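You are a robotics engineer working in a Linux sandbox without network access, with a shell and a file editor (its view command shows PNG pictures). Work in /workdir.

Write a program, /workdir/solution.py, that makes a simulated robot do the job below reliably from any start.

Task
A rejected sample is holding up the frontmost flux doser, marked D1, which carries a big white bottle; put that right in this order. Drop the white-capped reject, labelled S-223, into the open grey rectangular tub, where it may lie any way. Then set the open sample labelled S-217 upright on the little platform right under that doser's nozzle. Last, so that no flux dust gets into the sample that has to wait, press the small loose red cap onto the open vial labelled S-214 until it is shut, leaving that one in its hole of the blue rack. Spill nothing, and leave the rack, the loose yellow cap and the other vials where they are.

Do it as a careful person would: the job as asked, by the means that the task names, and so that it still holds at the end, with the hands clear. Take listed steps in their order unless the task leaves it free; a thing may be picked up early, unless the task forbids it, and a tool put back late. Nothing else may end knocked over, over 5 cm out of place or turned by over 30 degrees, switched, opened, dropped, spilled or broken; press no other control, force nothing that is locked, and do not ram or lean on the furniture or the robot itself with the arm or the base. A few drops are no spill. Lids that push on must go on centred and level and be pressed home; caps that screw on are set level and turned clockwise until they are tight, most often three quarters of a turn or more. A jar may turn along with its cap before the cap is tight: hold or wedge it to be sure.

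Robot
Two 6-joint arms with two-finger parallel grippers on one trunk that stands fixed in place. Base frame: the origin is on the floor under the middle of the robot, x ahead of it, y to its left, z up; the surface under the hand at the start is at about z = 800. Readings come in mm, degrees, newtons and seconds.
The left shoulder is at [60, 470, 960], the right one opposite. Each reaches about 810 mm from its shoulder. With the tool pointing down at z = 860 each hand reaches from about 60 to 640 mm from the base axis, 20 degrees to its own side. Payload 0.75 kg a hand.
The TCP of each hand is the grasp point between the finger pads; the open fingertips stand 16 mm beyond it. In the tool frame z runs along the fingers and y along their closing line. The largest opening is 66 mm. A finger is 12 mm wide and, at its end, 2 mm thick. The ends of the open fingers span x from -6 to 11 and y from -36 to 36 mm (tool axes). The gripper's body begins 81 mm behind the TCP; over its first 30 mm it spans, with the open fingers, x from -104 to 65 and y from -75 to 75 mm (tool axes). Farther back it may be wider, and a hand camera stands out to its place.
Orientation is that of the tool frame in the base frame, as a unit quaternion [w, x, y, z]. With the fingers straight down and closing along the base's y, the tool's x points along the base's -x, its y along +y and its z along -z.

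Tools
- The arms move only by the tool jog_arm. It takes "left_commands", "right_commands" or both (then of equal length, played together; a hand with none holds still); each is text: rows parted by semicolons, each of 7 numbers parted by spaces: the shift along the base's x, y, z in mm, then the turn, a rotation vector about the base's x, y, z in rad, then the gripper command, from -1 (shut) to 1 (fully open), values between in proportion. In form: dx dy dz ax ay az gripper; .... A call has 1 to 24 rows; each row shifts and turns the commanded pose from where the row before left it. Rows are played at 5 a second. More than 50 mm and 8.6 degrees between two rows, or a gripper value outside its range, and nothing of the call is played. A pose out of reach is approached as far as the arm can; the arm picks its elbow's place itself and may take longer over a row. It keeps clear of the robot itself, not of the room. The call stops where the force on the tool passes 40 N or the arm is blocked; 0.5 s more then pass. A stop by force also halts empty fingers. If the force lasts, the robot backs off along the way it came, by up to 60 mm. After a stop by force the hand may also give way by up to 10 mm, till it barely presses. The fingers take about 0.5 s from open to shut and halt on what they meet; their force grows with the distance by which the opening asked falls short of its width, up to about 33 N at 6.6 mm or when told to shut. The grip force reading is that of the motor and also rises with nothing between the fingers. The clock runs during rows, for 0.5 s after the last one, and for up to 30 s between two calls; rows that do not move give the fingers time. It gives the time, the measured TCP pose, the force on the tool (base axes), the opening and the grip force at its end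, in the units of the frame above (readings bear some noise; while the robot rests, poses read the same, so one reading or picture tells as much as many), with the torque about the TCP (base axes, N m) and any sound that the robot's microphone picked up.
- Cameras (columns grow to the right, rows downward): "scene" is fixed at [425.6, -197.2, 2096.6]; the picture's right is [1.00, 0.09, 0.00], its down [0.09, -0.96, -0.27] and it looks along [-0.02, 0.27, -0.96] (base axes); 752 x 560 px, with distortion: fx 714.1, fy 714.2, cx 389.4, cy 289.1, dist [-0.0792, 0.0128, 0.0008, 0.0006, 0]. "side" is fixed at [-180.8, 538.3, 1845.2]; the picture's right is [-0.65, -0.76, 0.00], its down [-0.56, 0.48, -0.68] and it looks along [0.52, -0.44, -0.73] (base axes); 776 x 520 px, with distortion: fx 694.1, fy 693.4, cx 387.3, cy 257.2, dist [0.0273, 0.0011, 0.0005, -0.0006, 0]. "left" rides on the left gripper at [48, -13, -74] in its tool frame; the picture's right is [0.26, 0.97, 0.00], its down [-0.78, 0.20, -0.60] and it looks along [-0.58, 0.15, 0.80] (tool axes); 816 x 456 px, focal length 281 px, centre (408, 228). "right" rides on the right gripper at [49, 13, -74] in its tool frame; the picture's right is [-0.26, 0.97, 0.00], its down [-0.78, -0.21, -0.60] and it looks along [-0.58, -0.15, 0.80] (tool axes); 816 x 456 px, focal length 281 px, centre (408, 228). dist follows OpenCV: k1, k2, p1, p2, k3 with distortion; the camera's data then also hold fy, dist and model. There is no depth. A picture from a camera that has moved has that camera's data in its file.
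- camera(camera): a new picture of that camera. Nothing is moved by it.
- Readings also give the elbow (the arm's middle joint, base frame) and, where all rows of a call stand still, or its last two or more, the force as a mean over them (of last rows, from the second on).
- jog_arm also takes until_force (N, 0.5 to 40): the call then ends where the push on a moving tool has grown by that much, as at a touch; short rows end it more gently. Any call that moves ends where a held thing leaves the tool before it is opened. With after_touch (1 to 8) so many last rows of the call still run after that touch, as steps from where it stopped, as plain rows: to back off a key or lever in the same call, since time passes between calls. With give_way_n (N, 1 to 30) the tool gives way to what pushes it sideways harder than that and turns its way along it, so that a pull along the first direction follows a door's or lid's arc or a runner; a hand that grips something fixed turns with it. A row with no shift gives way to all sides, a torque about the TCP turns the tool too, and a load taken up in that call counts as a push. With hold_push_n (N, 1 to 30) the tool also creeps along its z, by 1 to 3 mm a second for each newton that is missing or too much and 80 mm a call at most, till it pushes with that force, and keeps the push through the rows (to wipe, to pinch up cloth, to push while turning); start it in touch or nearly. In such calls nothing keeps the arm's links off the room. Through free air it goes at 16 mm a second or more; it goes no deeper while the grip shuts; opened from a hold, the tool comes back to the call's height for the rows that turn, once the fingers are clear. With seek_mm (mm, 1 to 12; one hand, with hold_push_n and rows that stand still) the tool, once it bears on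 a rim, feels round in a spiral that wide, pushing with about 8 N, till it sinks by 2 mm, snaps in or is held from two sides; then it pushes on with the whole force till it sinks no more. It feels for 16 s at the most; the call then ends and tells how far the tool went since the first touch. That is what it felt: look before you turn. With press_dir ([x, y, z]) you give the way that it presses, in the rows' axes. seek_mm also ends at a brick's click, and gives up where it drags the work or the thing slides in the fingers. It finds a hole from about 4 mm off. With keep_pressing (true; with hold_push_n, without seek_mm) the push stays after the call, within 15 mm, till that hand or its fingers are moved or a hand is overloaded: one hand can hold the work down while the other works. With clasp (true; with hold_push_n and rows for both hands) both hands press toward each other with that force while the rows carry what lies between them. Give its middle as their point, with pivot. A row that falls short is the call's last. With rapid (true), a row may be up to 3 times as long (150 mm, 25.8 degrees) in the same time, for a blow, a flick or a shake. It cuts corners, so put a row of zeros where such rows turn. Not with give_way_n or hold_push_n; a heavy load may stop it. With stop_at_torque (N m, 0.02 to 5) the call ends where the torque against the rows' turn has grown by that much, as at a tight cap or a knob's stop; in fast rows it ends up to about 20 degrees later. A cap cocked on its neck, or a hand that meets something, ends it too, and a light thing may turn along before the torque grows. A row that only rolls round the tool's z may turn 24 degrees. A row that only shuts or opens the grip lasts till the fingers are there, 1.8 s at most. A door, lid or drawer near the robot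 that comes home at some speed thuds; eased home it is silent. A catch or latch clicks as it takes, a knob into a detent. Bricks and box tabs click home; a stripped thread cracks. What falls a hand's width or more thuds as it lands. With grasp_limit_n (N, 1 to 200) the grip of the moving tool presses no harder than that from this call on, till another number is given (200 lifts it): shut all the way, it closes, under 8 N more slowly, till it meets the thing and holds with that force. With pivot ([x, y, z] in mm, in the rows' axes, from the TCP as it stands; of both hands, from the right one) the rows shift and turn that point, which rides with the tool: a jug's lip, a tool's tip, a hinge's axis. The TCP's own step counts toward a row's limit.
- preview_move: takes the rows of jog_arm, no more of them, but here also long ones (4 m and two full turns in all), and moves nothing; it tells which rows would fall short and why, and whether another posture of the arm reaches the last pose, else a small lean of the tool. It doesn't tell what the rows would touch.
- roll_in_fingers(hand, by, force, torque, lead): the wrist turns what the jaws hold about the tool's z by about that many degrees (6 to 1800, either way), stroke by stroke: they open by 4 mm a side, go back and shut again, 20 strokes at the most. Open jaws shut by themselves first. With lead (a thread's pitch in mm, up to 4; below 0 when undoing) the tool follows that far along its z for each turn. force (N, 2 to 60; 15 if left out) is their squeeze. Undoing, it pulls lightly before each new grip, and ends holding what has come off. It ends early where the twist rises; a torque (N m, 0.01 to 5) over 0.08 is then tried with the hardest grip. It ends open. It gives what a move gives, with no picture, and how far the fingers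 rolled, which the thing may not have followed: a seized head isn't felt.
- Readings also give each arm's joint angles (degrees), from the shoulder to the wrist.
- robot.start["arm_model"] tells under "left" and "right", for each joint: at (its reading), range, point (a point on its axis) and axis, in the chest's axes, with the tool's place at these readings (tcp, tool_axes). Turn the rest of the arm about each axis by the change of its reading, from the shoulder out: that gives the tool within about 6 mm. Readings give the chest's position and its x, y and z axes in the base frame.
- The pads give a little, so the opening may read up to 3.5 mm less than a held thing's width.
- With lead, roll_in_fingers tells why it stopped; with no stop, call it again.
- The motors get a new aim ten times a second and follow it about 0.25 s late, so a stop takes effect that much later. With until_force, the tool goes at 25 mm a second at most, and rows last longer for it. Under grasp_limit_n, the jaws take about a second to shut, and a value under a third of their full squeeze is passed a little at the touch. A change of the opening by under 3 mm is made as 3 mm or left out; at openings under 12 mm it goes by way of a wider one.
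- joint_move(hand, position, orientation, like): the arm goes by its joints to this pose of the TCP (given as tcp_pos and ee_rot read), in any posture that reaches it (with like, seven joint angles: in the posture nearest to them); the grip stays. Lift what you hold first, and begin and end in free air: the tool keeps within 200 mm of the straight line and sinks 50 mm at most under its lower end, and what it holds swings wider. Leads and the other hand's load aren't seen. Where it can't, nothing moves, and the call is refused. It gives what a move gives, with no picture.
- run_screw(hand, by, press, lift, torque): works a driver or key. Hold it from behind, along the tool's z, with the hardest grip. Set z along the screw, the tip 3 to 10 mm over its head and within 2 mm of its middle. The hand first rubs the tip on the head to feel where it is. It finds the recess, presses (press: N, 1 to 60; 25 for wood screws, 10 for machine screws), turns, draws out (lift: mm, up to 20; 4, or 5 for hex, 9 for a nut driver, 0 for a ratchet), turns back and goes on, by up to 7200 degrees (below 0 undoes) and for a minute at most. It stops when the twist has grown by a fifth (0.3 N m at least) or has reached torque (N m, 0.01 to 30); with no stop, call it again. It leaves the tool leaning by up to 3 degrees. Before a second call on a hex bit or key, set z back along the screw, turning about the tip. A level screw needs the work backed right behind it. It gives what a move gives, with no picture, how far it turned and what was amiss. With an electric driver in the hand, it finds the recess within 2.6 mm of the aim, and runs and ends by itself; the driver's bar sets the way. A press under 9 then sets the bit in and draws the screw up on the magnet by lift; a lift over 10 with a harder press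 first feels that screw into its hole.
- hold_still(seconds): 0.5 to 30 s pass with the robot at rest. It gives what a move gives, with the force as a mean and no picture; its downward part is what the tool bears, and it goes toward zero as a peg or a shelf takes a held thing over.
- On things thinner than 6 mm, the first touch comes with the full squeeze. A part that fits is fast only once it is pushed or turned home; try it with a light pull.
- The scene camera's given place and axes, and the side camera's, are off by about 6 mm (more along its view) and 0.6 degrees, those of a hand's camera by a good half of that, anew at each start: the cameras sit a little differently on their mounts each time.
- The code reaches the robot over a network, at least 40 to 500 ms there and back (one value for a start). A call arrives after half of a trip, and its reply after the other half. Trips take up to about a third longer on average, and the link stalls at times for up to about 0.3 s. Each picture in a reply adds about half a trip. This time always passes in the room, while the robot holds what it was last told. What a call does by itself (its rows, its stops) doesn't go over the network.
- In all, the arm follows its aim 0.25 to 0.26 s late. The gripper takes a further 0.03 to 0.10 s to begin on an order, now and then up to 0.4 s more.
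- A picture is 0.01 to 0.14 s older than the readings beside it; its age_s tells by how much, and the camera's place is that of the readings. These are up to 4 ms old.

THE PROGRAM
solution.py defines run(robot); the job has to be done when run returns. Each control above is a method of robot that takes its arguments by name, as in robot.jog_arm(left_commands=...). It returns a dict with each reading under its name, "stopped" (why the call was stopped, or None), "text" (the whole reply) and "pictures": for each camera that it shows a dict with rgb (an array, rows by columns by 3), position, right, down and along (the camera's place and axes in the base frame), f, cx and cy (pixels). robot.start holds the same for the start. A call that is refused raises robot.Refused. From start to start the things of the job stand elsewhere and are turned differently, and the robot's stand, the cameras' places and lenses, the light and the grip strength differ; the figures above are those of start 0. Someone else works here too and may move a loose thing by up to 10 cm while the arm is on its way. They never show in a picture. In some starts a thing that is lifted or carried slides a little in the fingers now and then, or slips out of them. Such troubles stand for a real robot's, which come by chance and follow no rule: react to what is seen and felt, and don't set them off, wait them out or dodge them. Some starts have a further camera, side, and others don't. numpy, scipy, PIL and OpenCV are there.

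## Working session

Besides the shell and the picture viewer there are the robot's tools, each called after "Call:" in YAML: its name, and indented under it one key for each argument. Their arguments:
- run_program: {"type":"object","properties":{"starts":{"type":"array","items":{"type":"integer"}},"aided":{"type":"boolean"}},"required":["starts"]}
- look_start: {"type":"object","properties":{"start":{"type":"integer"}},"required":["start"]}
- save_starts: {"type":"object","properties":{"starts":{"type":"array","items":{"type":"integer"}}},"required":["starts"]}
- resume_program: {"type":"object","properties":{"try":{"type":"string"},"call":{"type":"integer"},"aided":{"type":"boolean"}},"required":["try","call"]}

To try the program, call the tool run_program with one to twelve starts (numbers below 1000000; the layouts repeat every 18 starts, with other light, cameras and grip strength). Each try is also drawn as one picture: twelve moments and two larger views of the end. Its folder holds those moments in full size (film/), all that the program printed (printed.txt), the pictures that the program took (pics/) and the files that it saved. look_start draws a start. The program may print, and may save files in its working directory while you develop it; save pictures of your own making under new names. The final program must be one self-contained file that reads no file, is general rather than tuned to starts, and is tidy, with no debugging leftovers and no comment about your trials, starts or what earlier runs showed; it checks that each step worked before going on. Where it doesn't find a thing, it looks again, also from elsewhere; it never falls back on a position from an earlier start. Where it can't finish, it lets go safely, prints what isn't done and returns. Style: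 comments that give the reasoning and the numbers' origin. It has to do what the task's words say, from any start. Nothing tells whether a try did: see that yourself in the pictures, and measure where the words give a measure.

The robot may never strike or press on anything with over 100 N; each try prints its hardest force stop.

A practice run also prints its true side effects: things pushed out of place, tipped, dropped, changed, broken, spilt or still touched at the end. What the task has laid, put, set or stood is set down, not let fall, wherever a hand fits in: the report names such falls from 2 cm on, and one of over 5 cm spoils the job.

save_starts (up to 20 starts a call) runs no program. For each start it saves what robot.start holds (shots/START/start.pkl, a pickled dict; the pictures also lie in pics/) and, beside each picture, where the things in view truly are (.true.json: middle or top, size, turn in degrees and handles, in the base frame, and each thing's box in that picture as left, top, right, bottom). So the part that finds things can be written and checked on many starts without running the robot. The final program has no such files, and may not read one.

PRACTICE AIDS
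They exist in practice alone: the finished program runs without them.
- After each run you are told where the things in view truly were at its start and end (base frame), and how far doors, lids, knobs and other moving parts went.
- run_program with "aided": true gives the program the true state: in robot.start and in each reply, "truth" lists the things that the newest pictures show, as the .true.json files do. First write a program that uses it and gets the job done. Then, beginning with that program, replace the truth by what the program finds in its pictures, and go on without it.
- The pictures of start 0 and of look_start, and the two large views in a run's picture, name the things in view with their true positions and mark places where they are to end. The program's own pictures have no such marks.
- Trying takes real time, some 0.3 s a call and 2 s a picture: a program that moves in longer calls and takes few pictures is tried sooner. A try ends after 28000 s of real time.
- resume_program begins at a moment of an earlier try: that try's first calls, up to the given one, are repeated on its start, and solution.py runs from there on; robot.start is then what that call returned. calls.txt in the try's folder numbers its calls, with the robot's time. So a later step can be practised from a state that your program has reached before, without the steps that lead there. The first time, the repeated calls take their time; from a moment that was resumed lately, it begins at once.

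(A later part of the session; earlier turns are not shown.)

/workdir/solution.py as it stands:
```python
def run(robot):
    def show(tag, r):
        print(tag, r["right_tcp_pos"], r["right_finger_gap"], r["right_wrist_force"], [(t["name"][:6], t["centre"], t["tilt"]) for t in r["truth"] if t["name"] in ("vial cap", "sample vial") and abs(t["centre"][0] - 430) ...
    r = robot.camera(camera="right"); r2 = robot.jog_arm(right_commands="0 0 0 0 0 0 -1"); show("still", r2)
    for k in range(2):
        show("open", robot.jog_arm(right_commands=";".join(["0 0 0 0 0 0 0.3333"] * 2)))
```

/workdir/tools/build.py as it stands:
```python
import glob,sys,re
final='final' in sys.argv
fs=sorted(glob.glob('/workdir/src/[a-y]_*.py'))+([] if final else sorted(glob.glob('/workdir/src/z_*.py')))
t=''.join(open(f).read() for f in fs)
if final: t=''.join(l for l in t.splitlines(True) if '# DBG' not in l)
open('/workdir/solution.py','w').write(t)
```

```bash
cd /workdir && python3 tools/build.py && wc -l solution.py src/*.py && cat src/e_job.py
```

```text
  1943 solution.py
    73 src/a_geom.py
   279 src/b_see.py
   299 src/c_find.py
   577 src/d_arm.py
   682 src/e_job.py
    33 src/z_debug.py
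  3886 total


# ---------------------------------------------------------------------------
# The job
# ---------------------------------------------------------------------------
SIDE_PITCH = 25.0  # the hand then passes 19 mm under the doser's barrel, and its camera 19 mm over the bench
CAP_PITCH = 65.0  # steep enough for the hand's camera to clear the bench and the rack's vials
FINGERTIP = np.array([4.5, 0.0, 16.0])  # the middle of the fingers' ends, in tool axes
FINGER_EDGE = np.array([8.3, 0.0, 16.0])  # their lowest point while the hand leans
PARKING = {"left": (230, 520, 1150), "right": (230, -520, 1150)}  # beside the bench, out of the cameras' way
ATTEMPTS = 8


class Job:
    """What is known of the bench, and the three steps. Each step can be begun again at any point."""

    def __init__(self, robot):
        self.robot = robot
        self.left, self.right = Arm(robot, "left"), Arm(robot, "right")
        self.left.other, self.right.other = self.right, self.left
        self.room, self.machine = Room(), None
        self.first_view = Picture(robot.start["pictures"]["scene"])
        self.spot_machine(self.first_view)
        # Where things were last seen: the middles of the tub's opening, of rims and of the cap's top.
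        self.tub = self.tub_yaw = self.sample = self.cap = self.waiting = self.rims = self.fallen = None
        self.reject_is_out = self.sample_is_set = self.cap_is_on = False
        self.hidden_tub = np.zeros(3)  # where the tub stood when the hand last hid all of it

    # --- looking round ---

    def look(self, arm):
        return arm.look(self.machine.yaw if self.machine else 0.0)

    def back_out(self, arm):
        while arm.way_out:
            arm.slide(arm.way_out.pop(), 8)

    def park(self, arm):
        self.back_out(arm)
        parked = pose_of(PARKING[arm.hand], 0, arm.held.pitch if arm.held else 90)  # nothing held is tipped
        if arm.held:
            parked[0] += 130 * np.cos(np.radians(parked[4]))  # so that the wrist has room
        if np.abs(arm.here - parked).max() > 15:
            arm.travel(self.room, parked)

    def fixed_view(self, camera="scene"):
        picture = Picture(self.robot.camera(camera=camera)["pictures"][camera])
        keep(picture)  # DBG
        return picture

    def views(self):
        """Pictures of the bench: from the fixed cameras first, then from the empty hands held over it."""
        for camera in ("scene", "side"):
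            if camera in self.robot.start["pictures"]:
                yield self.fixed_view(camera)
        for arm, side in ((self.left, 1), (self.right, -1)):
            if not arm.held:
                arm.open(arm.OPEN, 1)
                for x, y, pitch in ((240, 280, 80), (240, 90, 80), (330, 170, 95)):
                    arm.travel(self.room, pose_of((x, side * y, 1070), -side * 15, pitch))
                    yield self.look(arm)
                self.park(arm)

    def look_for(self, *needed):
        """Find the loose things anew, with both arms out of the way. Returns those of the needed
        ones that no view shows."""
        self.park(self.left)
        self.park(self.right)
        # S-217 comes after the things that could be taken for it: the reject and the rack's vials.
        spotters = {"the tub": self.spot_tub, "S-223": self.spot_reject, "the rack": self.spot_rack,
                    "S-214": self.spot_waiting, "S-217": self.spot_sample, "the red cap": self.spot_cap}
        if "S-223" not in needed:
            del spotters["S-223"]
        for picture in self.views():
            if self.machine or self.spot_machine(picture):
                self.machine.adopt(picture)
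                spotters = {name: spot for name, spot in spotters.items() if not spot(picture)}
            note("survey: missing", [name for name in needed if name in spotters], "tub", self.tub, self.tub_yaw, "sample", self.sample, "cap", self.cap, "waiting", self.waiting)  # DBG
            if not spotters.keys() & needed:
                break
        self.park(self.left)
        self.park(self.right)
        return [name for name in needed if name in spotters]

    def survey(self, *needed):
        missing = self.look_for(*needed)
        if missing:
            raise Stuck("cannot find " + " and ".join(missing))

    def spot_machine(self, picture):
        self.machine = find_machine(picture)
        if self.machine:
            self.room.put_machine(self.machine)
        return self.machine is not None

    def spot_tub(self, picture):
        score, middle, yaw = find_tub(picture, self.machine.bench_places(3, TUB_H, 25), self.reject_is_out)
        if score > 0.72:
            self.tub, self.tub_yaw = middle, yaw
            self.room.put("tub", middle, yaw, TUB_L, TUB_W, BENCH_Z + TUB_H)
        return score > 0.72

    def spot_reject(self, picture):
        """Out of its cup it is in the tub or, if it has slipped from the fingers, on the bench."""
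        def is_free(place):  # under the left arm's ways, with no known thing in the line of sight
            sight = place + np.outer(np.linspace(0, 120, 25), picture.pos - place) / (picture.pos - place)[2]
            return (apart(place, self.left.link.shoulder) < 750 and self.machine.free_bench(place[None], 0)[0]
                    and self.room.distance(sight).min() > 0)

        self.fallen = None
        self.room.boxes.pop("S-223", None)
        if self.spot_tub(picture) and tub_is_filled(picture, self.tub, self.tub_yaw):
            return True
        self.fallen = find_fallen(picture, self.first_view, is_free)
        note("fallen", self.fallen and (self.fallen[0], self.fallen[1][:, 2]))  # DBG
        if self.fallen:
            self.room.put("S-223", self.fallen[0], 0, 2 * CAP_R, 2 * CAP_R, self.fallen[0][2])
        return self.fallen is not None

    def spot_rack(self, picture):
        rack = find_rack(picture, self.machine)
        if rack:
            self.room.put("rack", *rack, RACK_L, RACK_W, BENCH_Z + RACK_FLOOR + VIAL_H + CAP_LID)
        return rack is not None

    def spot_sample(self, picture):
        """S-217 is the one open vial that stands on the bench itself."""
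        if "rack" not in self.room.boxes:
            return False
        places = self.machine.bench_places(2, VIAL_H, 10)
        yellow = picture.sample("yellow", picture.project(places)) > 0.4  # the yellow cap's edge shines like a rim
        score, rim = find_rims(picture, places[~yellow & (self.room.distance(places - UP * 30, ["S-217"]) > 8)], 1)[0]
        if score > 0.6:
            self.sample = rim
            self.room.put("S-217", rim, 0, 2 * VIAL_R, 2 * VIAL_R, BENCH_Z + VIAL_H)
        return score > 0.6

    def spot_cap(self, picture):
        caps = [cap for cap in find_caps(picture, "red", BENCH_Z + CAP_H)
                if self.machine.free_bench(cap[None], 10)[0] and self.room.distance(cap[None])[0] > 8]
        if caps:
            self.cap = caps[0]
        return bool(caps) or self.cap_is_on

    def spot_waiting(self, picture):
        """The samples stand in the rack's front row, with the blanks behind them. S-214 is the
        one that is open, or on which the red cap has been laid."""
        rack = find_rack(picture, self.machine)
        if rack is None:
            return False
        middle, yaw = rack
        holes = at_height(middle, BENCH_Z + RACK_FLOOR + VIAL_H) + rack_holes(yaw)
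        places = (holes[:, None] + grid(span(7.5, 1.5), span(7.5, 1.5), [0])).reshape(-1, 3)
        rims = [rim for score, rim in find_rims(picture, places, 6) if score > 0.65]
        caps = [cap - UP * CAP_LID for cap in find_caps(picture, "red", holes[0, 2] + CAP_LID)
                if np.linalg.norm(holes - cap, axis=1).min() < 14]
        back = heading(yaw + 90) * np.sign(heading(yaw + 90) @ heading(self.machine.yaw))
        front = [vial for vial in caps or rims if (vial - middle) @ back < 0]
        if front and rims:
            self.waiting, self.rims, self.cap_is_on = front[0], np.array(rims), bool(caps)
        return bool(front and rims)

    def sight(self, arm, outline_from, place, least, name, extra=5.0, needed=True):
        """Fix the hand's position on a thing that should be at this place, and return the picture.

        It is only looked for as far off as the readings' error can explain, or `extra` mm more:
        beyond that it has been moved, and the fixed camera has to tell where to.
        """
        picture = self.look(arm)
        reach = 2.5 * arm.spread() + extra
        share, found = locate(picture, outline_from, place, reach, min(reach, 18))
        note("  sight", name, share, found - place, "reach %.0f" % reach)  # DBG
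        if share > least and np.linalg.norm(found - place) < reach:
            arm.fix(picture, found - place)
        elif needed:
            arm.unsettle(8, 0.3)
            raise Again("%s is not seen where it was" % name)
        return picture

    def gauge(self, arm, picture, outline_from, searches, least):
        """Measure by its top how the held thing sits: it shifts as the fingers shut, and may slide
        or turn between them. Searches: (mm, degrees), tried in turn."""
        held = arm.held
        for reach, lean in searches:
            upright = Rotation.align_vectors([arm.axes @ held.axis], [UP])[0].as_matrix()
            share, top, turn = locate_leaning(picture, outline_from, arm.in_room(held.top), reach,
                                              upright, arm.axes[:, 1], lean)
            note("  gauge", share, "top", arm.in_hand(top) - held.top, "lean", float(np.degrees(np.arcsin(np.cross(held.axis, arm.axes.T @ turn[:, 2])[1]))))  # DBG
            top, axis = arm.in_hand(top), arm.axes.T @ turn[:, 2]
            if share > least and abs(top[1]) < 3 and np.linalg.norm(np.cross(top, axis)) < 13:  # between the pads
                held.seen(top, axis, arm.in_hand(picture.pos))
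                note("    held", held.top, held.pitch)  # DBG
                return

    def vial_grasp(self, name, top, pitch, under=14.0, enough=25.0):
        """(clearance, poses) of the best grasp so far under the top of a vial on the bench, and of the way down."""
        azimuths = span(120, 5)
        plans = [[pose_of(top + UP * (up - under) - heading(azimuth) * 4 * (pitch < 45), azimuth, pitch)
                  for up in (0, 25, under + 41)] for azimuth in azimuths]
        awkward = 0.02 * np.abs(azimuths - bearing(top - self.left.link.shoulder))
        return self.left.best(self.room, plans, [name, "bench"], awkward, enough, gap=56)

    def take_vial(self, name, top, outline_from, plan):
        """Take a vial from the bench, after a look from above and one from just over the grasp."""
        arm = self.left
        grasp, _, above = plan
        arm.open(56, 1)
        arm.travel(self.room, aimed(top, grasp[3], max(grasp[4], 50), [0, 0, 90]))
        self.sight(arm, outline_from, top, 0.6, name)
        arm.slide(above)
        self.sight(arm, outline_from, top, 0.4, name)
        arm.way_out = [above]
        arm.slide(grasp)
        arm.settle(1.5, 4)
        arm.grasp(name, at_height(top, BENCH_Z), 2 * VIAL_R, top[2] - BENCH_Z)
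        del self.room.boxes[name]
        self.back_out(arm)

    def set_down(self, arm, wanted=lambda spot: True):
        """Stand what the arm holds on the nearest free and wanted spot of the bench."""
        self.back_out(arm)
        held = arm.held
        spots = self.machine.to_world(grid(np.arange(-440, -199, 30), np.arange(-560, 41, 30), [BENCH_Z]))
        spots = spots[self.room.distance(spots + UP * 30) > 50]
        if self.cap is not None and held.name != "the red cap":
            spots = spots[np.linalg.norm(spots - self.cap, axis=1) > 90]
        for spot in spots[np.argsort(np.linalg.norm(spots - arm.tcp, axis=1))]:
            azimuths = span(120, 10)
            plans = [[held.upright(spot + UP * up, azimuth) for up in (0, 25, 55)] for azimuth in azimuths]
            awkward = 0.02 * np.abs(azimuths - arm.pose[3])
            free, (down, hover, above) = arm.best(self.room, plans, ["bench"], awkward, gap=56)
            if free > 24 and wanted(spot):
                break
        else:
            raise Stuck("there is no free spot for %s" % held.name)
        note("set down", down)  # DBG
        arm.travel(self.room, hover)
        arm.way_out = [above]
        arm.slide(shifted(down, -UP * 8), 3, touch=True)  # past any error of height, so that it stands
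        arm.relax()
        arm.open(56, 4)
        self.back_out(arm)

    # --- at the doser ---

    def fix_on_doser(self, least, with_reject=False, **how):
        return self.sight(self.left, lambda eye: doser_outline(eye, with_reject), self.machine.origin,
                          least, "D1", **how)

    def doser_azimuth(self, height, pitch):
        """The direction from which to reach a vial in the cup at this height. The farther from the right,
        the more room beside the mixer; but the straighter the elbow, whose friction then reads like a push."""
        seat, azimuths = self.machine.origin + UP * (SEAT_Z + height), np.arange(10, 26, 2.5)
        plans = [[pose_of(seat - heading(azimuth) * back + UP * up, azimuth, pitch)
                  for back, up in ((4, 0), (4, 21), (50, 21))] for azimuth in azimuths + self.machine.yaw]
        free, plan = self.left.best(self.room, plans, DOSER_PARTS, 0.1 * azimuths, enough=28, fingers=False)
        note("doser plan", free, plan[0])  # DBG
        if free < 5:
            raise Stuck("D1 is out of reach")
        return plan[0, 3]

    def view_doser(self):
        """Look at the doser from 130 mm off, well clear of it whatever the readings' error."""
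        arm = self.left
        arm.open(arm.OPEN, 1)
        views = [[pose_of(self.machine.origin + UP * 1055 - heading(azimuth) * 130, azimuth, SIDE_PITCH)]
                 for azimuth in np.arange(10, 70, 5) + self.machine.yaw]
        arm.travel(self.room, arm.best(self.room, views, enough=60)[1][0])
        return self.fix_on_doser(0.55, extra=25)

    def stands_in_cup(self, picture, outline_from, height, least):
        """Whether the picture shows a vial's top where it is when the vial stands in the cup. The bore
        leaves it 3 mm of play; its distance shows only in its size, which blur changes by several mm."""
        expected = self.machine.origin + UP * (SEAT_Z + height)
        share, top = locate(picture, outline_from, expected, 10)
        note("  in cup", share, top - expected)  # DBG
        sight = (top - picture.pos) / np.linalg.norm(top - picture.pos)
        return share > least and np.linalg.norm(np.cross(top - expected, sight)) < 5 and apart(top, expected) < 14

    # --- step 1: the reject ---

    def take_reject(self):
        """Take it by its glass, midway between the cup's edge and its cap. The TCP stays 4 mm short of
< truncated lines 293-376 >
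..., enough=40)
        note("tub plan", free, view)  # DBG
        if free < 0:
            raise Stuck("the tub is out of reach")
        arm.travel(self.room, view)
        self.sight(arm, lambda eye: tub_outline(eye, self.tub_yaw), self.tub, 0.5, "the tub")
        above = shifted(hover, UP * 30)
        arm.follow(np.r_[between(arm.here, above, 25, 6), eased(above, hover, 12)])
        arm.way_out = [above]
        # The hand now hides most of the tub from the fixed camera, but some of its rim shows, and
        # must not have moved. If the tub then turns out to stand where it stood, it was only hidden.
        shown = far_tub_outline(self.tub_yaw).scores(self.fixed_view(), self.tub[None], 2)[0]
        note("  peek", float(shown))  # DBG
        if shown < 0.12 and apart(self.tub, self.hidden_tub) > 5:
            self.hidden_tub = self.tub
            raise Again("the tub is not seen under the hand")
        arm.slide(low)
        note("  low", truly(arm, "rejected sample vial", self.tub), truly(arm, "reject tub", self.tub))  # DBG
        arm.open(arm.OPEN, 4)

    def remove_reject(self):
        """The step is only done once the reject is seen in the tub."""
        self.survey("the tub")
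        if not (self.left.held or self.reject_is_out):
            self.take_reject()
        if self.left.held:
            self.drop_reject()
        if self.look_for("S-223"):
            self.reject_is_out = False  # the cup is the one place left
            raise Again("S-223 is not seen in the tub")
        if self.fallen:
            top, turn = self.fallen
            if turn[2, 2] > 0.5:
                self.take_standing_reject(top)
            else:
                self.take_lying_reject(top, turn[:, 2])
            raise Again("S-223 has fallen beside the tub")

    # --- step 2: S-217 ---

    def fetch_sample(self):
        """Take S-217 from the side, as the doser needs. Where the tub or the panel is in the way
        of that, first move it to a free spot with a grasp from above."""
        for _ in range(3):
            self.survey("the tub", "S-217")
            free, plan = self.vial_grasp("S-217", self.sample, SIDE_PITCH, enough=35)
            note("side plan", free, plan[0])  # DBG
            if free > 18:
                return self.take_vial("S-217", self.sample, rim_outline, plan)
            free, plan = max((self.vial_grasp("S-217", self.sample, pitch) for pitch in (90, 75, 60)),
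                             key=lambda grasp: min(grasp[0], 15))
            note("steep plan", free, plan[0])  # DBG
            if free < 0:
                break
            self.take_vial("S-217", self.sample, rim_outline, plan)
            self.gauge(self.left, self.look(self.left), rim_outline, [(12, 10)], 0.8)
            self.set_down(self.left,
                          lambda spot: self.vial_grasp("S-217", spot + UP * VIAL_H, SIDE_PITCH, enough=45)[0] > 40)
        raise Stuck("there is no room to take S-217")

    def seat_sample(self):
        """The vial has to pass between the cup's edge and the nozzle, with 6 mm to spare above and
        below, and then down into a bore that is 3 mm wider on each side."""
        arm, held, seat = self.left, self.left.held, self.machine.origin + UP * SEAT_Z
        azimuth = self.doser_azimuth(48, held.pitch)

        def over_seat(height, back=0.0):
            return held.upright(seat + UP * height - heading(azimuth) * back, azimuth)

        def foot_from_seat():
            self.gauge(arm, self.fix_on_doser(0.25, needed=False), rim_outline, [(8, 5), (22, 25)], 0.7)
            note("  miss", arm.in_room(held.foot) - seat, truly(arm, "sample vial", seat))  # DBG
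            return arm.in_room(held.foot) - seat

        self.back_out(arm)
        arm.travel(self.room, over_seat(21, 70))
        self.fix_on_doser(0.35, extra=15)
        for _ in range(8):
            arm.slide(over_seat(21, 45), 8)
            arm.way_out = []
            if abs(foot_from_seat()[2] - 21) > 4:
                continue
            if not 10 < held.pitch < 31:  # beyond that the hand meets the barrel, or the arm the mixer
                self.set_down(arm)
                raise Again("S-217 has turned in the fingers")
            arm.way_out = [over_seat(21, 45), over_seat(21)]
            # Stopping just short lets the joints go on in the same direction, which keeps them exact.
            arm.slide(over_seat(21, 1.5), 8)
            if np.hypot(*foot_from_seat()[:2]) > 4.5:
                continue
            way_down = np.r_[between(arm.here, over_seat(17), 1.5, 1), eased(over_seat(17), over_seat(-4), 4)]
            arm.follow(way_down, touch=True)
            if foot_from_seat()[2] < 5:
                break
            arm.slide(over_seat(20), 6)  # it stands on the cup's edge
        else:
            raise Again("S-217 does not go into the cup")
        arm.relax()
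        arm.open(50, 4)
        self.sample_is_set = True
        arm.way_out = [shifted(arm.here, UP * 4 - heading(azimuth) * 55)]
        self.back_out(arm)
        return self.fix_on_doser(0.3)

    def set_sample(self):
        """The step is only done once S-217's rim is seen where it is when the vial stands in the cup."""
        if self.sample_is_set:
            picture = self.view_doser()
        else:
            if not self.left.held:
                self.fetch_sample()
            picture = self.seat_sample()
        if not self.stands_in_cup(picture, rim_outline, VIAL_H, 0.65):
            raise Again("S-217 is not seen under the nozzle")

    # --- step 3: the cap ---

    def take_cap(self):
        """Take it between the very fingertips, which leaves its underside free for the vial's rim."""
        arm = self.right
        options = grid(np.arange(-60, 91, 5), [CAP_PITCH, 78, 90])
        plans = [[aimed(at_height(self.cap, BENCH_Z + up), azimuth, pitch, FINGERTIP) for up in (2, 22, 70)]
                 for azimuth, pitch in options]
        awkward = np.abs(options[:, 0] - bearing(self.cap - arm.link.shoulder)) * 0.05 + (options[:, 1] - CAP_PITCH) * 2
        free, (grasp, hover, view) = arm.best(self.room, plans, ["bench"], awkward, gap=56)
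        note("cap plan", free, grasp)  # DBG
        if free < -5:
            raise Stuck("there is no room to take the red cap")
        arm.open(56, 1)
        arm.travel(self.room, view)
        self.sight(arm, cap_outline, self.cap, 0.7, "the red cap")
        arm.slide(hover)
        self.sight(arm, cap_outline, self.cap, 0.7, "the red cap")
        arm.way_out = [view]
        arm.slide(shifted(grasp, UP * 5), 6)
        arm.settle(1.2)
        # The cap is only 8 mm high, so the fingertips go down onto the bench. Then the push is
        # taken off them, so that they can slide shut.
        arm.slide(shifted(grasp, -UP * 4), 4, touch=True)
        arm.unload()
        arm.grasp("the red cap", at_height(self.cap, BENCH_Z), 2 * CAP_R, CAP_H)
        # They still drag a little, which shifts hand and cap; against the dark bench it shows well by how much.
        share, top = locate(self.look(arm), cap_outline, arm.in_room(arm.held.top), 8)
        note("  cap in hand", arm.held.top, share, arm.in_hand(top), "F", arm.force)  # DBG
        if share > 0.7:
            arm.held.foot = arm.in_hand(top) - arm.held.axis * CAP_H
        self.back_out(arm)

    def rack_azimuth(self, pitch):
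        """Diagonally to the rack's rows the fingers pass between the neighbouring vials."""
        options = self.machine.yaw + np.array([45, 35, 55, 25, 0, -45, 90])
        plans = [[aimed(self.waiting + UP * up, azimuth, pitch, FINGERTIP) for up in (55, -5)] for azimuth in options]
        free, plan = self.right.best(self.room, plans, ["rack"], np.arange(len(options)) * 2, gap=46)
        note("rack plan", free, plan[1])  # DBG
        if free < 5:
            raise Stuck("S-214 is out of reach")
        return plan[0, 3]

    def fix_on_rack(self):
        """One rim could be taken for its neighbour, 42 mm on, but the pattern of them all cannot."""
        arm = self.right
        arm.travel(self.room, aimed(self.waiting + UP * 85, self.rack_azimuth(CAP_PITCH), CAP_PITCH, FINGERTIP))
        middles = self.rims - self.waiting
        self.sight(arm, lambda eye: rims_outline(eye, middles), self.waiting, 0.6, "the rack", extra=20)

    def cap_has_slid(self):
        """A slide down the fingers shows across the line of sight, where a picture is good to 0.5 mm."""
        arm = self.right
        picture, expected = self.look(arm), arm.in_room(arm.held.top)
        share, top = locate(picture, cap_outline, expected, 7)
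        level = picture.pos + (top - picture.pos) * apart(expected, picture.pos) / apart(top, picture.pos)
        note("  watch", share, "slid %.1f" % (expected - level)[2], top - expected)  # DBG
        return share > 0.6 and level[2] < expected[2] - 1.6

    def carry_cap(self, goal):
        """The fingertips overlap it by only 5 mm, and it must not fall among the vials. So it is
        watched on its way, and if it slides while the bench is nearer than the goal, taken anew."""
        arm = self.right
        for corner in arm.route(self.room, goal):
            for pose in between(arm.here, corner, 50, 20):
                if apart(arm.tcp, goal) > 45 and self.cap_has_slid():
                    self.set_down(arm)
                    raise Again("the red cap slides out of the fingers")
                arm.slide(pose, 25)

    def lay_cap_on(self):
        """Let the cap go just over the rim. From up to 2.5 mm off it drops into place by itself."""
        arm, held, rim = self.right, self.right.held, self.waiting
        azimuth = self.rack_azimuth(held.pitch)

        def over_rim(height):
            return held.upright(rim + UP * height, azimuth)

        self.carry_cap(over_rim(45))
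        self.sight(arm, rim_outline, rim, 0.6, "S-214")
        arm.way_out = [arm.pose]
        arm.slide(over_rim(25), 6)
        picture = self.sight(arm, rim_outline, rim, 0.4, "S-214")
        self.gauge(arm, picture, cap_outline, [(6, 10), (12, 25)], 0.7)
        note("  cap gauge", truly(arm, "vial cap", rim))  # DBG
        # The way down ends short of a push, which would drag the vial about in its hole.
        aim = np.zeros(3)
        for _ in range(5):
            arm.slide(shifted(over_rim(7), aim), 6)
            arm.settle(0.8, 4, tries=4)
            note(" settled", truly(arm, "vial cap", rim), truly(arm, "sample vial", rim))  # DBG
            arm.slide(shifted(over_rim(0), aim), 3, touch=True)
            miss = arm.in_room(held.foot) - rim
            note(" down", miss, truly(arm, "vial cap", rim), truly(arm, "sample vial", rim))  # DBG
            if np.hypot(miss[0], miss[1]) < 1.2 and miss[2] < 2:
                break
            aim -= 0.7 * miss
        arm.open(44, 4)
        self.cap_is_on = True
        arm.slide(over_rim(25))

    def see_cap_on(self):
        """(whether it lies level and centred, the middle of its top) of the cap on S-214."""
        expected = self.waiting + UP * (CAP_LID + 0.5)
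        picture = self.look(self.right)
        share, top = locate(picture, cap_outline, expected, 6)
        note("  cap lies", share, top - expected, truly(self.right, "vial cap", expected))  # DBG
        if share > 0.78 and apart(top, expected) < 3.5 and abs(top[2] - expected[2]) < 2.5:
            return True, top
        # Caught on the rim at one side it leans by about 9 degrees, with its middle 2 mm higher.
        caps = [cap for cap, size in picture.blobs("red", COLOURED, expected[2] + 2)
                if size > 25 and apart(cap, expected) < 15]
        if not caps:
            self.cap_is_on = self.right.snapped = False
            raise Again("the cap has not stayed on S-214")
        return False, caps[0]

    def press_cap(self):
        """Press the cap's middle with the shut fingertips; it snaps home at about 22 N."""
        arm, rim = self.right, self.waiting
        azimuth, pitch = arm.pose[3:]

        def over(point, place=FINGER_EDGE):
            return aimed(point, azimuth, pitch, place)

        for most in (30, 36, 36, None):
            level, top = self.see_cap_on()
            arm.way_out = [over(rim + UP * 55)]
            if arm.snapped:
                return
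            if not level:  # pressing would push it into the vial's mouth, so take it off to lay it anew
                arm.open(50)
                arm.slide(over(top + UP * 4, FINGERTIP), 6)
                arm.settle(1.2, 4, tries=3)
                arm.slide(over(top - UP * 7, FINGERTIP), 3)
                arm.grasp("the red cap", top - UP * CAP_H, 2 * CAP_R, CAP_H)
                self.cap_is_on = False
                raise Again("the cap lies askew")
            if most:
                arm.open(0)
                arm.slide(over(top + UP * 5), 6)
                arm.settle(1.2, 4, tries=4)
                arm.slide(over(top - UP * 3), 3, touch=True)
                arm.press(FINGER_EDGE, most)
                arm.slide(over(rim + UP * 28))
                arm.open(50)
        raise Stuck("the cap does not snap on")

    def shut_waiting(self):
        """The step is only done once the cap is heard to snap and is seen on the vial."""
        arm = self.right
        if arm.held:
            self.survey("S-214")
        else:
            self.survey("S-214", "the red cap")
            arm.open(56, 1)
            self.fix_on_rack()
            if not self.cap_is_on:
                self.take_cap()
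        if arm.held:
            self.lay_cap_on()
        else:
            arm.slide(aimed(self.waiting + UP * 28, *arm.pose[3:], FINGER_EDGE))
        self.press_cap()

    # --- the whole ---

    def attempt(self, step):
        for _ in range(ATTEMPTS):
            try:
                return step()
            except Again as trouble:
                reason = str(trouble)
                note("AGAIN", reason, self.left.gap, self.right.gap)  # DBG
        raise Stuck(reason)

    def withdraw(self, arm):
        """Stand down what the hand still holds, and take it out of the way."""
        if arm.held:
            self.set_down(arm)
        self.park(arm)


def run(robot):
    job = Job(robot)
    job.left.anchor()
    job.right.anchor()
    steps = [("drop S-223 into the tub", job.remove_reject), ("set S-217 under D1's nozzle", job.set_sample),
             ("shut S-214 with the red cap", job.shut_waiting)]
    try:
        while steps:
            job.attempt(steps[0][1])
            del steps[0]
        print("Done.")
    except (Stuck, robot.Refused) as trouble:
        print("Stopped: %s. Not done: %s." % (trouble, "; ".join(name for name, _ in steps)))
    for arm in (job.left, job.right):
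        try:
            job.attempt(lambda: job.withdraw(arm))
        except (Stuck, robot.Refused) as trouble:
            print("The %s arm stays where it is: %s." % (arm.hand, trouble))
```

Call:
run_program:
  starts: [313005,208059,202019,206041,201009,18003]

```text
start 313005: the program ran to its end; ended at 298 s after 129 calls; force stops 0; side effects: none; picture: runs/047_start313005/film.png
truly, at the start (base frame, mm): rejected sample vial middle [706.0, 220.0, 1026.0], turned -90.0 degrees; reject tub middle [350.0, -71.0, 856.0], turned -57.0 degrees; sample vial middle [401.0, 72.0, 831.0], turned -36.0 degrees; first doser stand top [706.0, 220.0, 995.0], turned -90.0 degrees; sample vial middle [546.0, -272.0, 835.0], turned -90.0 degrees; front mixer cup middle [481.0, 333.0, 1206.0], turned to 0.0 degrees (shut 0.0, open 360.0); front clamp shoe middle [471.0, 353.0, 1273.0], slid to -0.0 (shut 0.0, open 4.0); front mixer clamp middle [471.0, 334.0, 1268.0], turned to 0.0 degrees (shut 0.0, open 155.0); vial cap middle [350.0, -170.0, 804.0], turned -90.0 degrees; rear mixer button middle [529.0, -174.0, 856.0], slid to -0.0 (shut 0.0, open 4.0); front mixer button middle [529.0, -126.0, 856.0], slid to -0.0 (shut 0.0, open 4.0); dose button middle [529.0, -78.0, 856.0], slid to -0.0 (shut 0.0, open 4.0)
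truly, at the end (base frame, mm): rejected sample vial middle [352.0, -72.0, 835.0], turned 157.0 degrees; reject tub middle [350.0, -71.0, 856.0], turned -57.0 degrees; sample vial middle [703.0, 219.0, 1026.0], turned -7.0 degrees; first doser stand top [706.0, 220.0, 995.0], turned -90.0 degrees; sample vial middle [547.0, -272.0, 835.0], turned -90.0 degrees; front clamp shoe middle [471.0, 353.0, 1273.0], slid to -0.0 (shut 0.0, open 4.0); front mixer cup middle [481.0, 333.0, 1206.0], turned to 0.0 degrees (shut 0.0, open 360.0); front mixer clamp middle [471.0, 334.0, 1268.0], turned to 0.0 degrees (shut 0.0, open 155.0); vial cap middle [350.0, -400.0, 804.0], turned -90.0 degrees; jar lid middle [560.0, -490.0, 859.0], turned -90.0 degrees; jar lid middle [560.0, -575.0, 859.0], turned -90.0 degrees
truly, parts that move: front mixer cup turns from 0 (shut) to 360 (open) degrees: 0 at the start, 0 to 0 on the way, 0 at the end; front clamp shoe slides from 0 (shut) to 4 (open) mm: -0 at the start, -0 to -0 on the way, -0 at the end; front mixer clamp turns from 0 (shut) to 155 (open) degrees: 0 at the start, 0 to 0 on the way, 0 at the end; rear mixer button slides from 0 (shut) to 4 (open) mm: -0 at the start, -0 to -0 on the way, -0 at the end; front mixer button slides from 0 (shut) to 4 (open) mm: -0 at the start, -0 to -0 on the way, -0 at the end; dose button slides from 0 (shut) to 4 (open) mm: -0 at the start, -0 to -0 on the way, -0 at the end; reset switch turns from 0 (shut) to 60 (open) degrees: 60 at the start, 60 to 60 on the way, 60 at the end; extraction switch turns from 0 (shut) to 60 (open) degrees: 60 at the start, 60 to 60 on the way, 60 at the end
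Done.

start 208059: the program ran to its end; ended at 199 s after 106 calls; force stops 0; side effects: none; picture: runs/047_start208059/film.png
truly, at the start (base frame, mm): rejected sample vial middle [706.0, 320.0, 1026.0], turned -90.0 degrees; reject tub middle [360.0, 1.0, 856.0], turned -179.0 degrees; sample vial middle [287.0, 85.0, 831.0], turned 75.0 degrees; first doser stand top [706.0, 320.0, 995.0], turned -90.0 degrees; sample vial middle [555.0, -172.0, 835.0], turned -90.0 degrees; front mixer cup middle [481.0, 433.0, 1206.0], turned to 0.0 degrees (shut 0.0, open 360.0); front mixer clamp middle [471.0, 434.0, 1268.0], turned to 0.0 degrees (shut 0.0, open 155.0); vial cap middle [350.0, -300.0, 804.0], turned -90.0 degrees; jar lid middle [569.0, -475.0, 859.0], turned -90.0 degrees; jar lid middle [569.0, -390.0, 859.0], turned -90.0 degrees; reset switch middle [521.0, 278.0, 860.0], turned to 60.0 degrees (shut 0.0, open 60.0); limestone jar middle [569.0, -475.0, 831.0], turned -90.0 degrees; iron ore jar middle [569.0, -390.0, 831.0], turned -90.0 degrees; vial cap middle [555.0, -256.0, 865.0], turned -90.0 degrees; vial cap middle [706.0, 320.0, 1056.0], turned -90.0 degrees
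truly, at the end (base frame, mm): rejected sample vial middle [361.0, -1.0, 837.0], turned 174.0 degrees; reject tub middle [360.0, 1.0, 856.0], turned -179.0 degrees; sample vial middle [705.0, 321.0, 1026.0], turned -165.0 degrees; first doser stand top [706.0, 320.0, 995.0], turned -90.0 degrees; sample vial middle [557.0, -172.0, 835.0], turned -91.0 degrees; front mixer cup middle [481.0, 433.0, 1206.0], turned to 0.0 degrees (shut 0.0, open 360.0); front mixer clamp middle [471.0, 434.0, 1268.0], turned to 0.0 degrees (shut 0.0, open 155.0); vial cap middle [350.0, -300.0, 804.0], turned -90.0 degrees
truly, parts that move: front mixer cup turns from 0 (shut) to 360 (open) degrees: 0 at the start, 0 to 0 on the way, 0 at the end; front mixer clamp turns from 0 (shut) to 155 (open) degrees: 0 at the start, 0 to 0 on the way, 0 at the end; reset switch turns from 0 (shut) to 60 (open) degrees: 60 at the start, 60 to 60 on the way, 60 at the end; main switch turns from 0 (shut) to 90 (open) degrees: 90 at the start, 90 to 90 on the way, 90 at the end; extraction switch turns from 0 (shut) to 60 (open) degrees: 60 at the start, 60 to 60 on the way, 60 at the end; doser dial turns from 0 (shut) to 135 (open) degrees: 0 at the start, 0 to 0 on the way, 0 at the end; grams dial turns from 0 (shut) to 100 (open) degrees: 0 at the start, 0 to 0 on the way, 0 at the end; dose button slides from 0 (shut) to 4 (open) mm: -0 at the start, -0 to -0 on the way, -0 at the end
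Done.

start 202019: the program ran to its end; ended at 217 s after 101 calls; force stops 0; side effects: none; picture: runs/047_start202019/film.png
truly, at the start (base frame, mm): rejected sample vial middle [706.0, 320.0, 1026.0], turned -90.0 degrees; reject tub middle [391.0, 117.0, 856.0], turned 144.0 degrees; sample vial middle [311.0, 208.0, 831.0], turned -127.0 degrees; first doser stand top [706.0, 320.0, 995.0], turned -90.0 degrees; sample vial middle [413.0, -172.0, 835.0], turned -90.0 degrees; jar lid middle [427.0, -475.0, 859.0], turned -90.0 degrees; front clamp shoe middle [471.0, 453.0, 1273.0], slid to -0.0 (shut 0.0, open 4.0); jar lid middle [427.0, -390.0, 859.0], turned -90.0 degrees; front mixer clamp middle [471.0, 434.0, 1268.0], turned to 0.0 degrees (shut 0.0, open 155.0); front mixer cup middle [481.0, 433.0, 1206.0], turned to 0.0 degrees (shut 0.0, open 360.0); limestone jar middle [427.0, -475.0, 831.0], turned -90.0 degrees; iron ore jar middle [427.0, -390.0, 831.0], turned -90.0 degrees; vial cap middle [413.0, -256.0, 865.0], turned -90.0 degrees; vial cap middle [350.0, -300.0, 804.0], turned -90.0 degrees; dosed sample vial middle [413.0, -256.0, 835.0], turned -90.0 degrees; sample spoon middle [462.0, -565.0, 807.0], turned 0.0 degrees
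truly, at the end (base frame, mm): rejected sample vial middle [390.0, 116.0, 835.0], turned -122.0 degrees; reject tub middle [391.0, 117.0, 856.0], turned 144.0 degrees; sample vial middle [706.0, 320.0, 1026.0], turned -133.0 degrees; first doser stand top [706.0, 320.0, 995.0], turned -90.0 degrees; sample vial middle [413.0, -172.0, 835.0], turned -90.0 degrees; front mixer cup middle [481.0, 433.0, 1206.0], turned to 0.0 degrees (shut 0.0, open 360.0); front clamp shoe middle [471.0, 453.0, 1273.0], slid to -0.0 (shut 0.0, open 4.0); front mixer clamp middle [471.0, 434.0, 1268.0], turned to 0.0 degrees (shut 0.0, open 155.0); jar lid middle [427.0, -475.0, 859.0], turned -90.0 degrees; jar lid middle [427.0, -390.0, 859.0], turned -90.0 degrees; limestone jar middle [427.0, -475.0, 831.0], turned -90.0 degrees; iron ore jar middle [427.0, -390.0, 831.0], turned -90.0 degrees; sponge middle [442.0, -650.0, 816.0]; vial cap middle [350.0, -300.0, 804.0], turned -90.0 degrees; vial cap middle [413.0, -256.0, 865.0], turned -90.0 degrees; sample spoon middle [462.0, -565.0, 807.0], turned 0.0 degrees
truly, parts that move: front clamp shoe slides from 0 (shut) to 4 (open) mm: -0 at the start, -0 to -0 on the way, -0 at the end; front mixer clamp turns from 0 (shut) to 155 (open) degrees: 0 at the start, 0 to 0 on the way, 0 at the end; front mixer cup turns from 0 (shut) to 360 (open) degrees: 0 at the start, 0 to 0 on the way, 0 at the end; reset switch turns from 0 (shut) to 60 (open) degrees: 60 at the start, 60 to 60 on the way, 60 at the end; main switch turns from 0 (shut) to 90 (open) degrees: 90 at the start, 90 to 90 on the way, 90 at the end; extraction switch turns from 0 (shut) to 60 (open) degrees: 60 at the start, 60 to 60 on the way, 60 at the end; doser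 dial turns from 0 (shut) to 135 (open) degrees: 0 at the start, 0 to 0 on the way, 0 at the end; grams dial turns from 0 (shut) to 100 (open) degrees: 0 at the start, 0 to 0 on the way, 0 at the end
Done.

start 206041: the program ran to its end; ended at 211 s after 102 calls; force stops 0; side effects: none; picture: runs/047_start206041/film.png
truly, at the start (base frame, mm): rejected sample vial middle [706.0, 220.0, 1026.0], turned -90.0 degrees; reject tub middle [356.0, -14.0, 856.0], turned -173.0 degrees; sample vial middle [419.0, 105.0, 831.0], turned -120.0 degrees; first doser stand top [706.0, 220.0, 995.0], turned -90.0 degrees; sample vial middle [557.0, -272.0, 835.0], turned -90.0 degrees; front mixer cup middle [481.0, 333.0, 1206.0], turned to 0.0 degrees (shut 0.0, open 360.0); front mixer clamp middle [471.0, 334.0, 1268.0], turned to 0.0 degrees (shut 0.0, open 155.0); vial cap middle [350.0, -170.0, 804.0], turned -90.0 degrees; rear mixer button middle [529.0, -174.0, 856.0], slid to -0.0 (shut 0.0, open 4.0); front mixer button middle [529.0, -126.0, 856.0], slid to -0.0 (shut 0.0, open 4.0); dose button middle [529.0, -78.0, 856.0], slid to -0.0 (shut 0.0, open 4.0)
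truly, at the end (base frame, mm): rejected sample vial middle [351.0, -17.0, 837.0], turned 166.0 degrees; reject tub middle [356.0, -14.0, 856.0], turned -173.0 degrees; sample vial middle [705.0, 220.0, 1026.0], turned -86.0 degrees; first doser stand top [706.0, 220.0, 995.0], turned -90.0 degrees; sample vial middle [556.0, -271.0, 835.0], turned -90.0 degrees; front mixer cup middle [481.0, 333.0, 1206.0], turned to 0.0 degrees (shut 0.0, open 360.0); front mixer clamp middle [471.0, 334.0, 1268.0], turned to 0.0 degrees (shut 0.0, open 155.0); vial cap middle [350.0, -400.0, 804.0], turned -90.0 degrees; jar lid middle [571.0, -490.0, 859.0], turned -90.0 degrees
truly, parts that move: front mixer cup turns from 0 (shut) to 360 (open) degrees: 0 at the start, 0 to 0 on the way, 0 at the end; front mixer clamp turns from 0 (shut) to 155 (open) degrees: 0 at the start, 0 to 0 on the way, 0 at the end; rear mixer button slides from 0 (shut) to 4 (open) mm: -0 at the start, -0 to -0 on the way, -0 at the end; front mixer button slides from 0 (shut) to 4 (open) mm: -0 at the start, -0 to -0 on the way, -0 at the end; dose button slides from 0 (shut) to 4 (open) mm: -0 at the start, -0 to -0 on the way, -0 at the end; reset switch turns from 0 (shut) to 60 (open) degrees: 60 at the start, 60 to 60 on the way, 60 at the end; extraction switch turns from 0 (shut) to 60 (open) degrees: 60 at the start, 60 to 60 on the way, 60 at the end; main switch turns from 0 (shut) to 90 (open) degrees: 90 at the start, 90 to 90 on the way, 90 at the end
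Done.

start 201009: the program ran to its end; ended at 286 s after 129 calls; force stops 0; side effects: none; picture: runs/047_start201009/film.png
truly, at the start (base frame, mm): rejected sample vial middle [706.0, 220.0, 1026.0], turned -90.0 degrees; reject tub middle [350.0, -71.0, 856.0], turned -57.0 degrees; sample vial middle [401.0, 72.0, 831.0], turned -36.0 degrees; first doser stand top [706.0, 220.0, 995.0], turned -90.0 degrees; sample vial middle [546.0, -272.0, 835.0], turned -90.0 degrees; front mixer cup middle [482.0, 333.0, 1206.0], turned to 0.0 degrees (shut 0.0, open 360.0); front mixer clamp middle [471.0, 334.0, 1268.0], turned to 0.0 degrees (shut 0.0, open 155.0); vial cap middle [350.0, -170.0, 804.0], turned -90.0 degrees; rear mixer button middle [529.0, -174.0, 856.0], slid to -0.0 (shut 0.0, open 4.0); front mixer button middle [529.0, -126.0, 856.0], slid to -0.0 (shut 0.0, open 4.0); dose button middle [529.0, -78.0, 856.0], slid to -0.0 (shut 0.0, open 4.0); grams dial middle [529.0, -22.0, 860.0], turned to 0.0 degrees (shut 0.0, open 100.0)
truly, at the end (base frame, mm): rejected sample vial middle [350.0, -75.0, 835.0], turned 160.0 degrees; reject tub middle [350.0, -71.0, 856.0], turned -57.0 degrees; sample vial middle [705.0, 219.0, 1026.0], turned 2.0 degrees; first doser stand top [706.0, 220.0, 995.0], turned -90.0 degrees; sample vial middle [546.0, -271.0, 835.0], turned -90.0 degrees; front mixer cup middle [482.0, 333.0, 1206.0], turned to 0.0 degrees (shut 0.0, open 360.0); front mixer clamp middle [471.0, 334.0, 1268.0], turned to 0.0 degrees (shut 0.0, open 155.0); vial cap middle [350.0, -400.0, 804.0], turned -90.0 degrees; jar lid middle [560.0, -490.0, 859.0], turned -90.0 degrees; jar lid middle [560.0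, -575.0, 859.0], turned -90.0 degrees; vial cap middle [546.0, -356.0, 865.0], turned -90.0 degrees
truly, parts that move: front mixer cup turns from 0 (shut) to 360 (open) degrees: 0 at the start, 0 to 0 on the way, 0 at the end; front mixer clamp turns from 0 (shut) to 155 (open) degrees: 0 at the start, 0 to 0 on the way, 0 at the end; rear mixer button slides from 0 (shut) to 4 (open) mm: -0 at the start, -0 to -0 on the way, -0 at the end; front mixer button slides from 0 (shut) to 4 (open) mm: -0 at the start, -0 to -0 on the way, -0 at the end; dose button slides from 0 (shut) to 4 (open) mm: -0 at the start, -0 to -0 on the way, -0 at the end; grams dial turns from 0 (shut) to 100 (open) degrees: 0 at the start, 0 to 0 on the way, 0 at the end; reset switch turns from 0 (shut) to 60 (open) degrees: 60 at the start, 60 to 60 on the way, 60 at the end; extraction switch turns from 0 (shut) to 60 (open) degrees: 60 at the start, 60 to 60 on the way, 60 at the end
Done.

start 18003: the program ran to its end; ended at 270 s after 116 calls; force stops 0; side effects: none; picture: runs/047_start18003/film.png
truly, at the start (base frame, mm): rejected sample vial middle [706.0, 220.0, 1026.0], turned -90.0 degrees; reject tub middle [350.0, -71.0, 856.0], turned -57.0 degrees; sample vial middle [401.0, 72.0, 831.0], turned -36.0 degrees; first doser stand top [706.0, 220.0, 995.0], turned -90.0 degrees; sample vial middle [546.0, -272.0, 835.0], turned -90.0 degrees; front mixer cup middle [482.0, 333.0, 1206.0], turned to 0.0 degrees (shut 0.0, open 360.0); front clamp shoe middle [471.0, 353.0, 1273.0], slid to -0.0 (shut 0.0, open 4.0); front mixer clamp middle [471.0, 334.0, 1268.0], turned to 0.0 degrees (shut 0.0, open 155.0); vial cap middle [350.0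, -170.0, 804.0], turned -90.0 degrees; rear mixer button middle [529.0, -174.0, 856.0], slid to -0.0 (shut 0.0, open 4.0); front mixer button middle [529.0, -126.0, 856.0], slid to -0.0 (shut 0.0, open 4.0); dose button middle [529.0, -78.0, 856.0], slid to -0.0 (shut 0.0, open 4.0)
truly, at the end (base frame, mm): rejected sample vial middle [351.0, -74.0, 835.0], turned 154.0 degrees; reject tub middle [350.0, -71.0, 856.0], turned -57.0 degrees; sample vial middle [705.0, 222.0, 1026.0], turned 2.0 degrees; first doser stand top [706.0, 220.0, 995.0], turned -90.0 degrees; sample vial middle [546.0, -272.0, 835.0], turned -90.0 degrees; front clamp shoe middle [471.0, 353.0, 1273.0], slid to -0.0 (shut 0.0, open 4.0); front mixer cup middle [482.0, 333.0, 1206.0], turned to 0.0 degrees (shut 0.0, open 360.0); front mixer clamp middle [471.0, 334.0, 1268.0], turned to 0.0 degrees (shut 0.0, open 155.0); vial cap middle [350.0, -400.0, 804.0], turned -90.0 degrees; jar lid middle [560.0, -490.0, 859.0], turned -90.0 degrees; jar lid middle [560.0, -575.0, 859.0], turned -90.0 degrees
truly, parts that move: front mixer cup turns from 0 (shut) to 360 (open) degrees: 0 at the start, 0 to 0 on the way, 0 at the end; front clamp shoe slides from 0 (shut) to 4 (open) mm: -0 at the start, -0 to -0 on the way, -0 at the end; front mixer clamp turns from 0 (shut) to 155 (open) degrees: 0 at the start, 0 to 0 on the way, 0 at the end; rear mixer button slides from 0 (shut) to 4 (open) mm: -0 at the start, -0 to -0 on the way, -0 at the end; front mixer button slides from 0 (shut) to 4 (open) mm: -0 at the start, -0 to -0 on the way, -0 at the end; dose button slides from 0 (shut) to 4 (open) mm: -0 at the start, -0 to -0 on the way, -0 at the end; reset switch turns from 0 (shut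) to 60 (open) degrees: 60 at the start, 60 to 60 on the way, 60 at the end; main switch turns from 0 (shut) to 90 (open) degrees: 90 at the start, 90 to 90 on the way, 90 at the end
Done.
```

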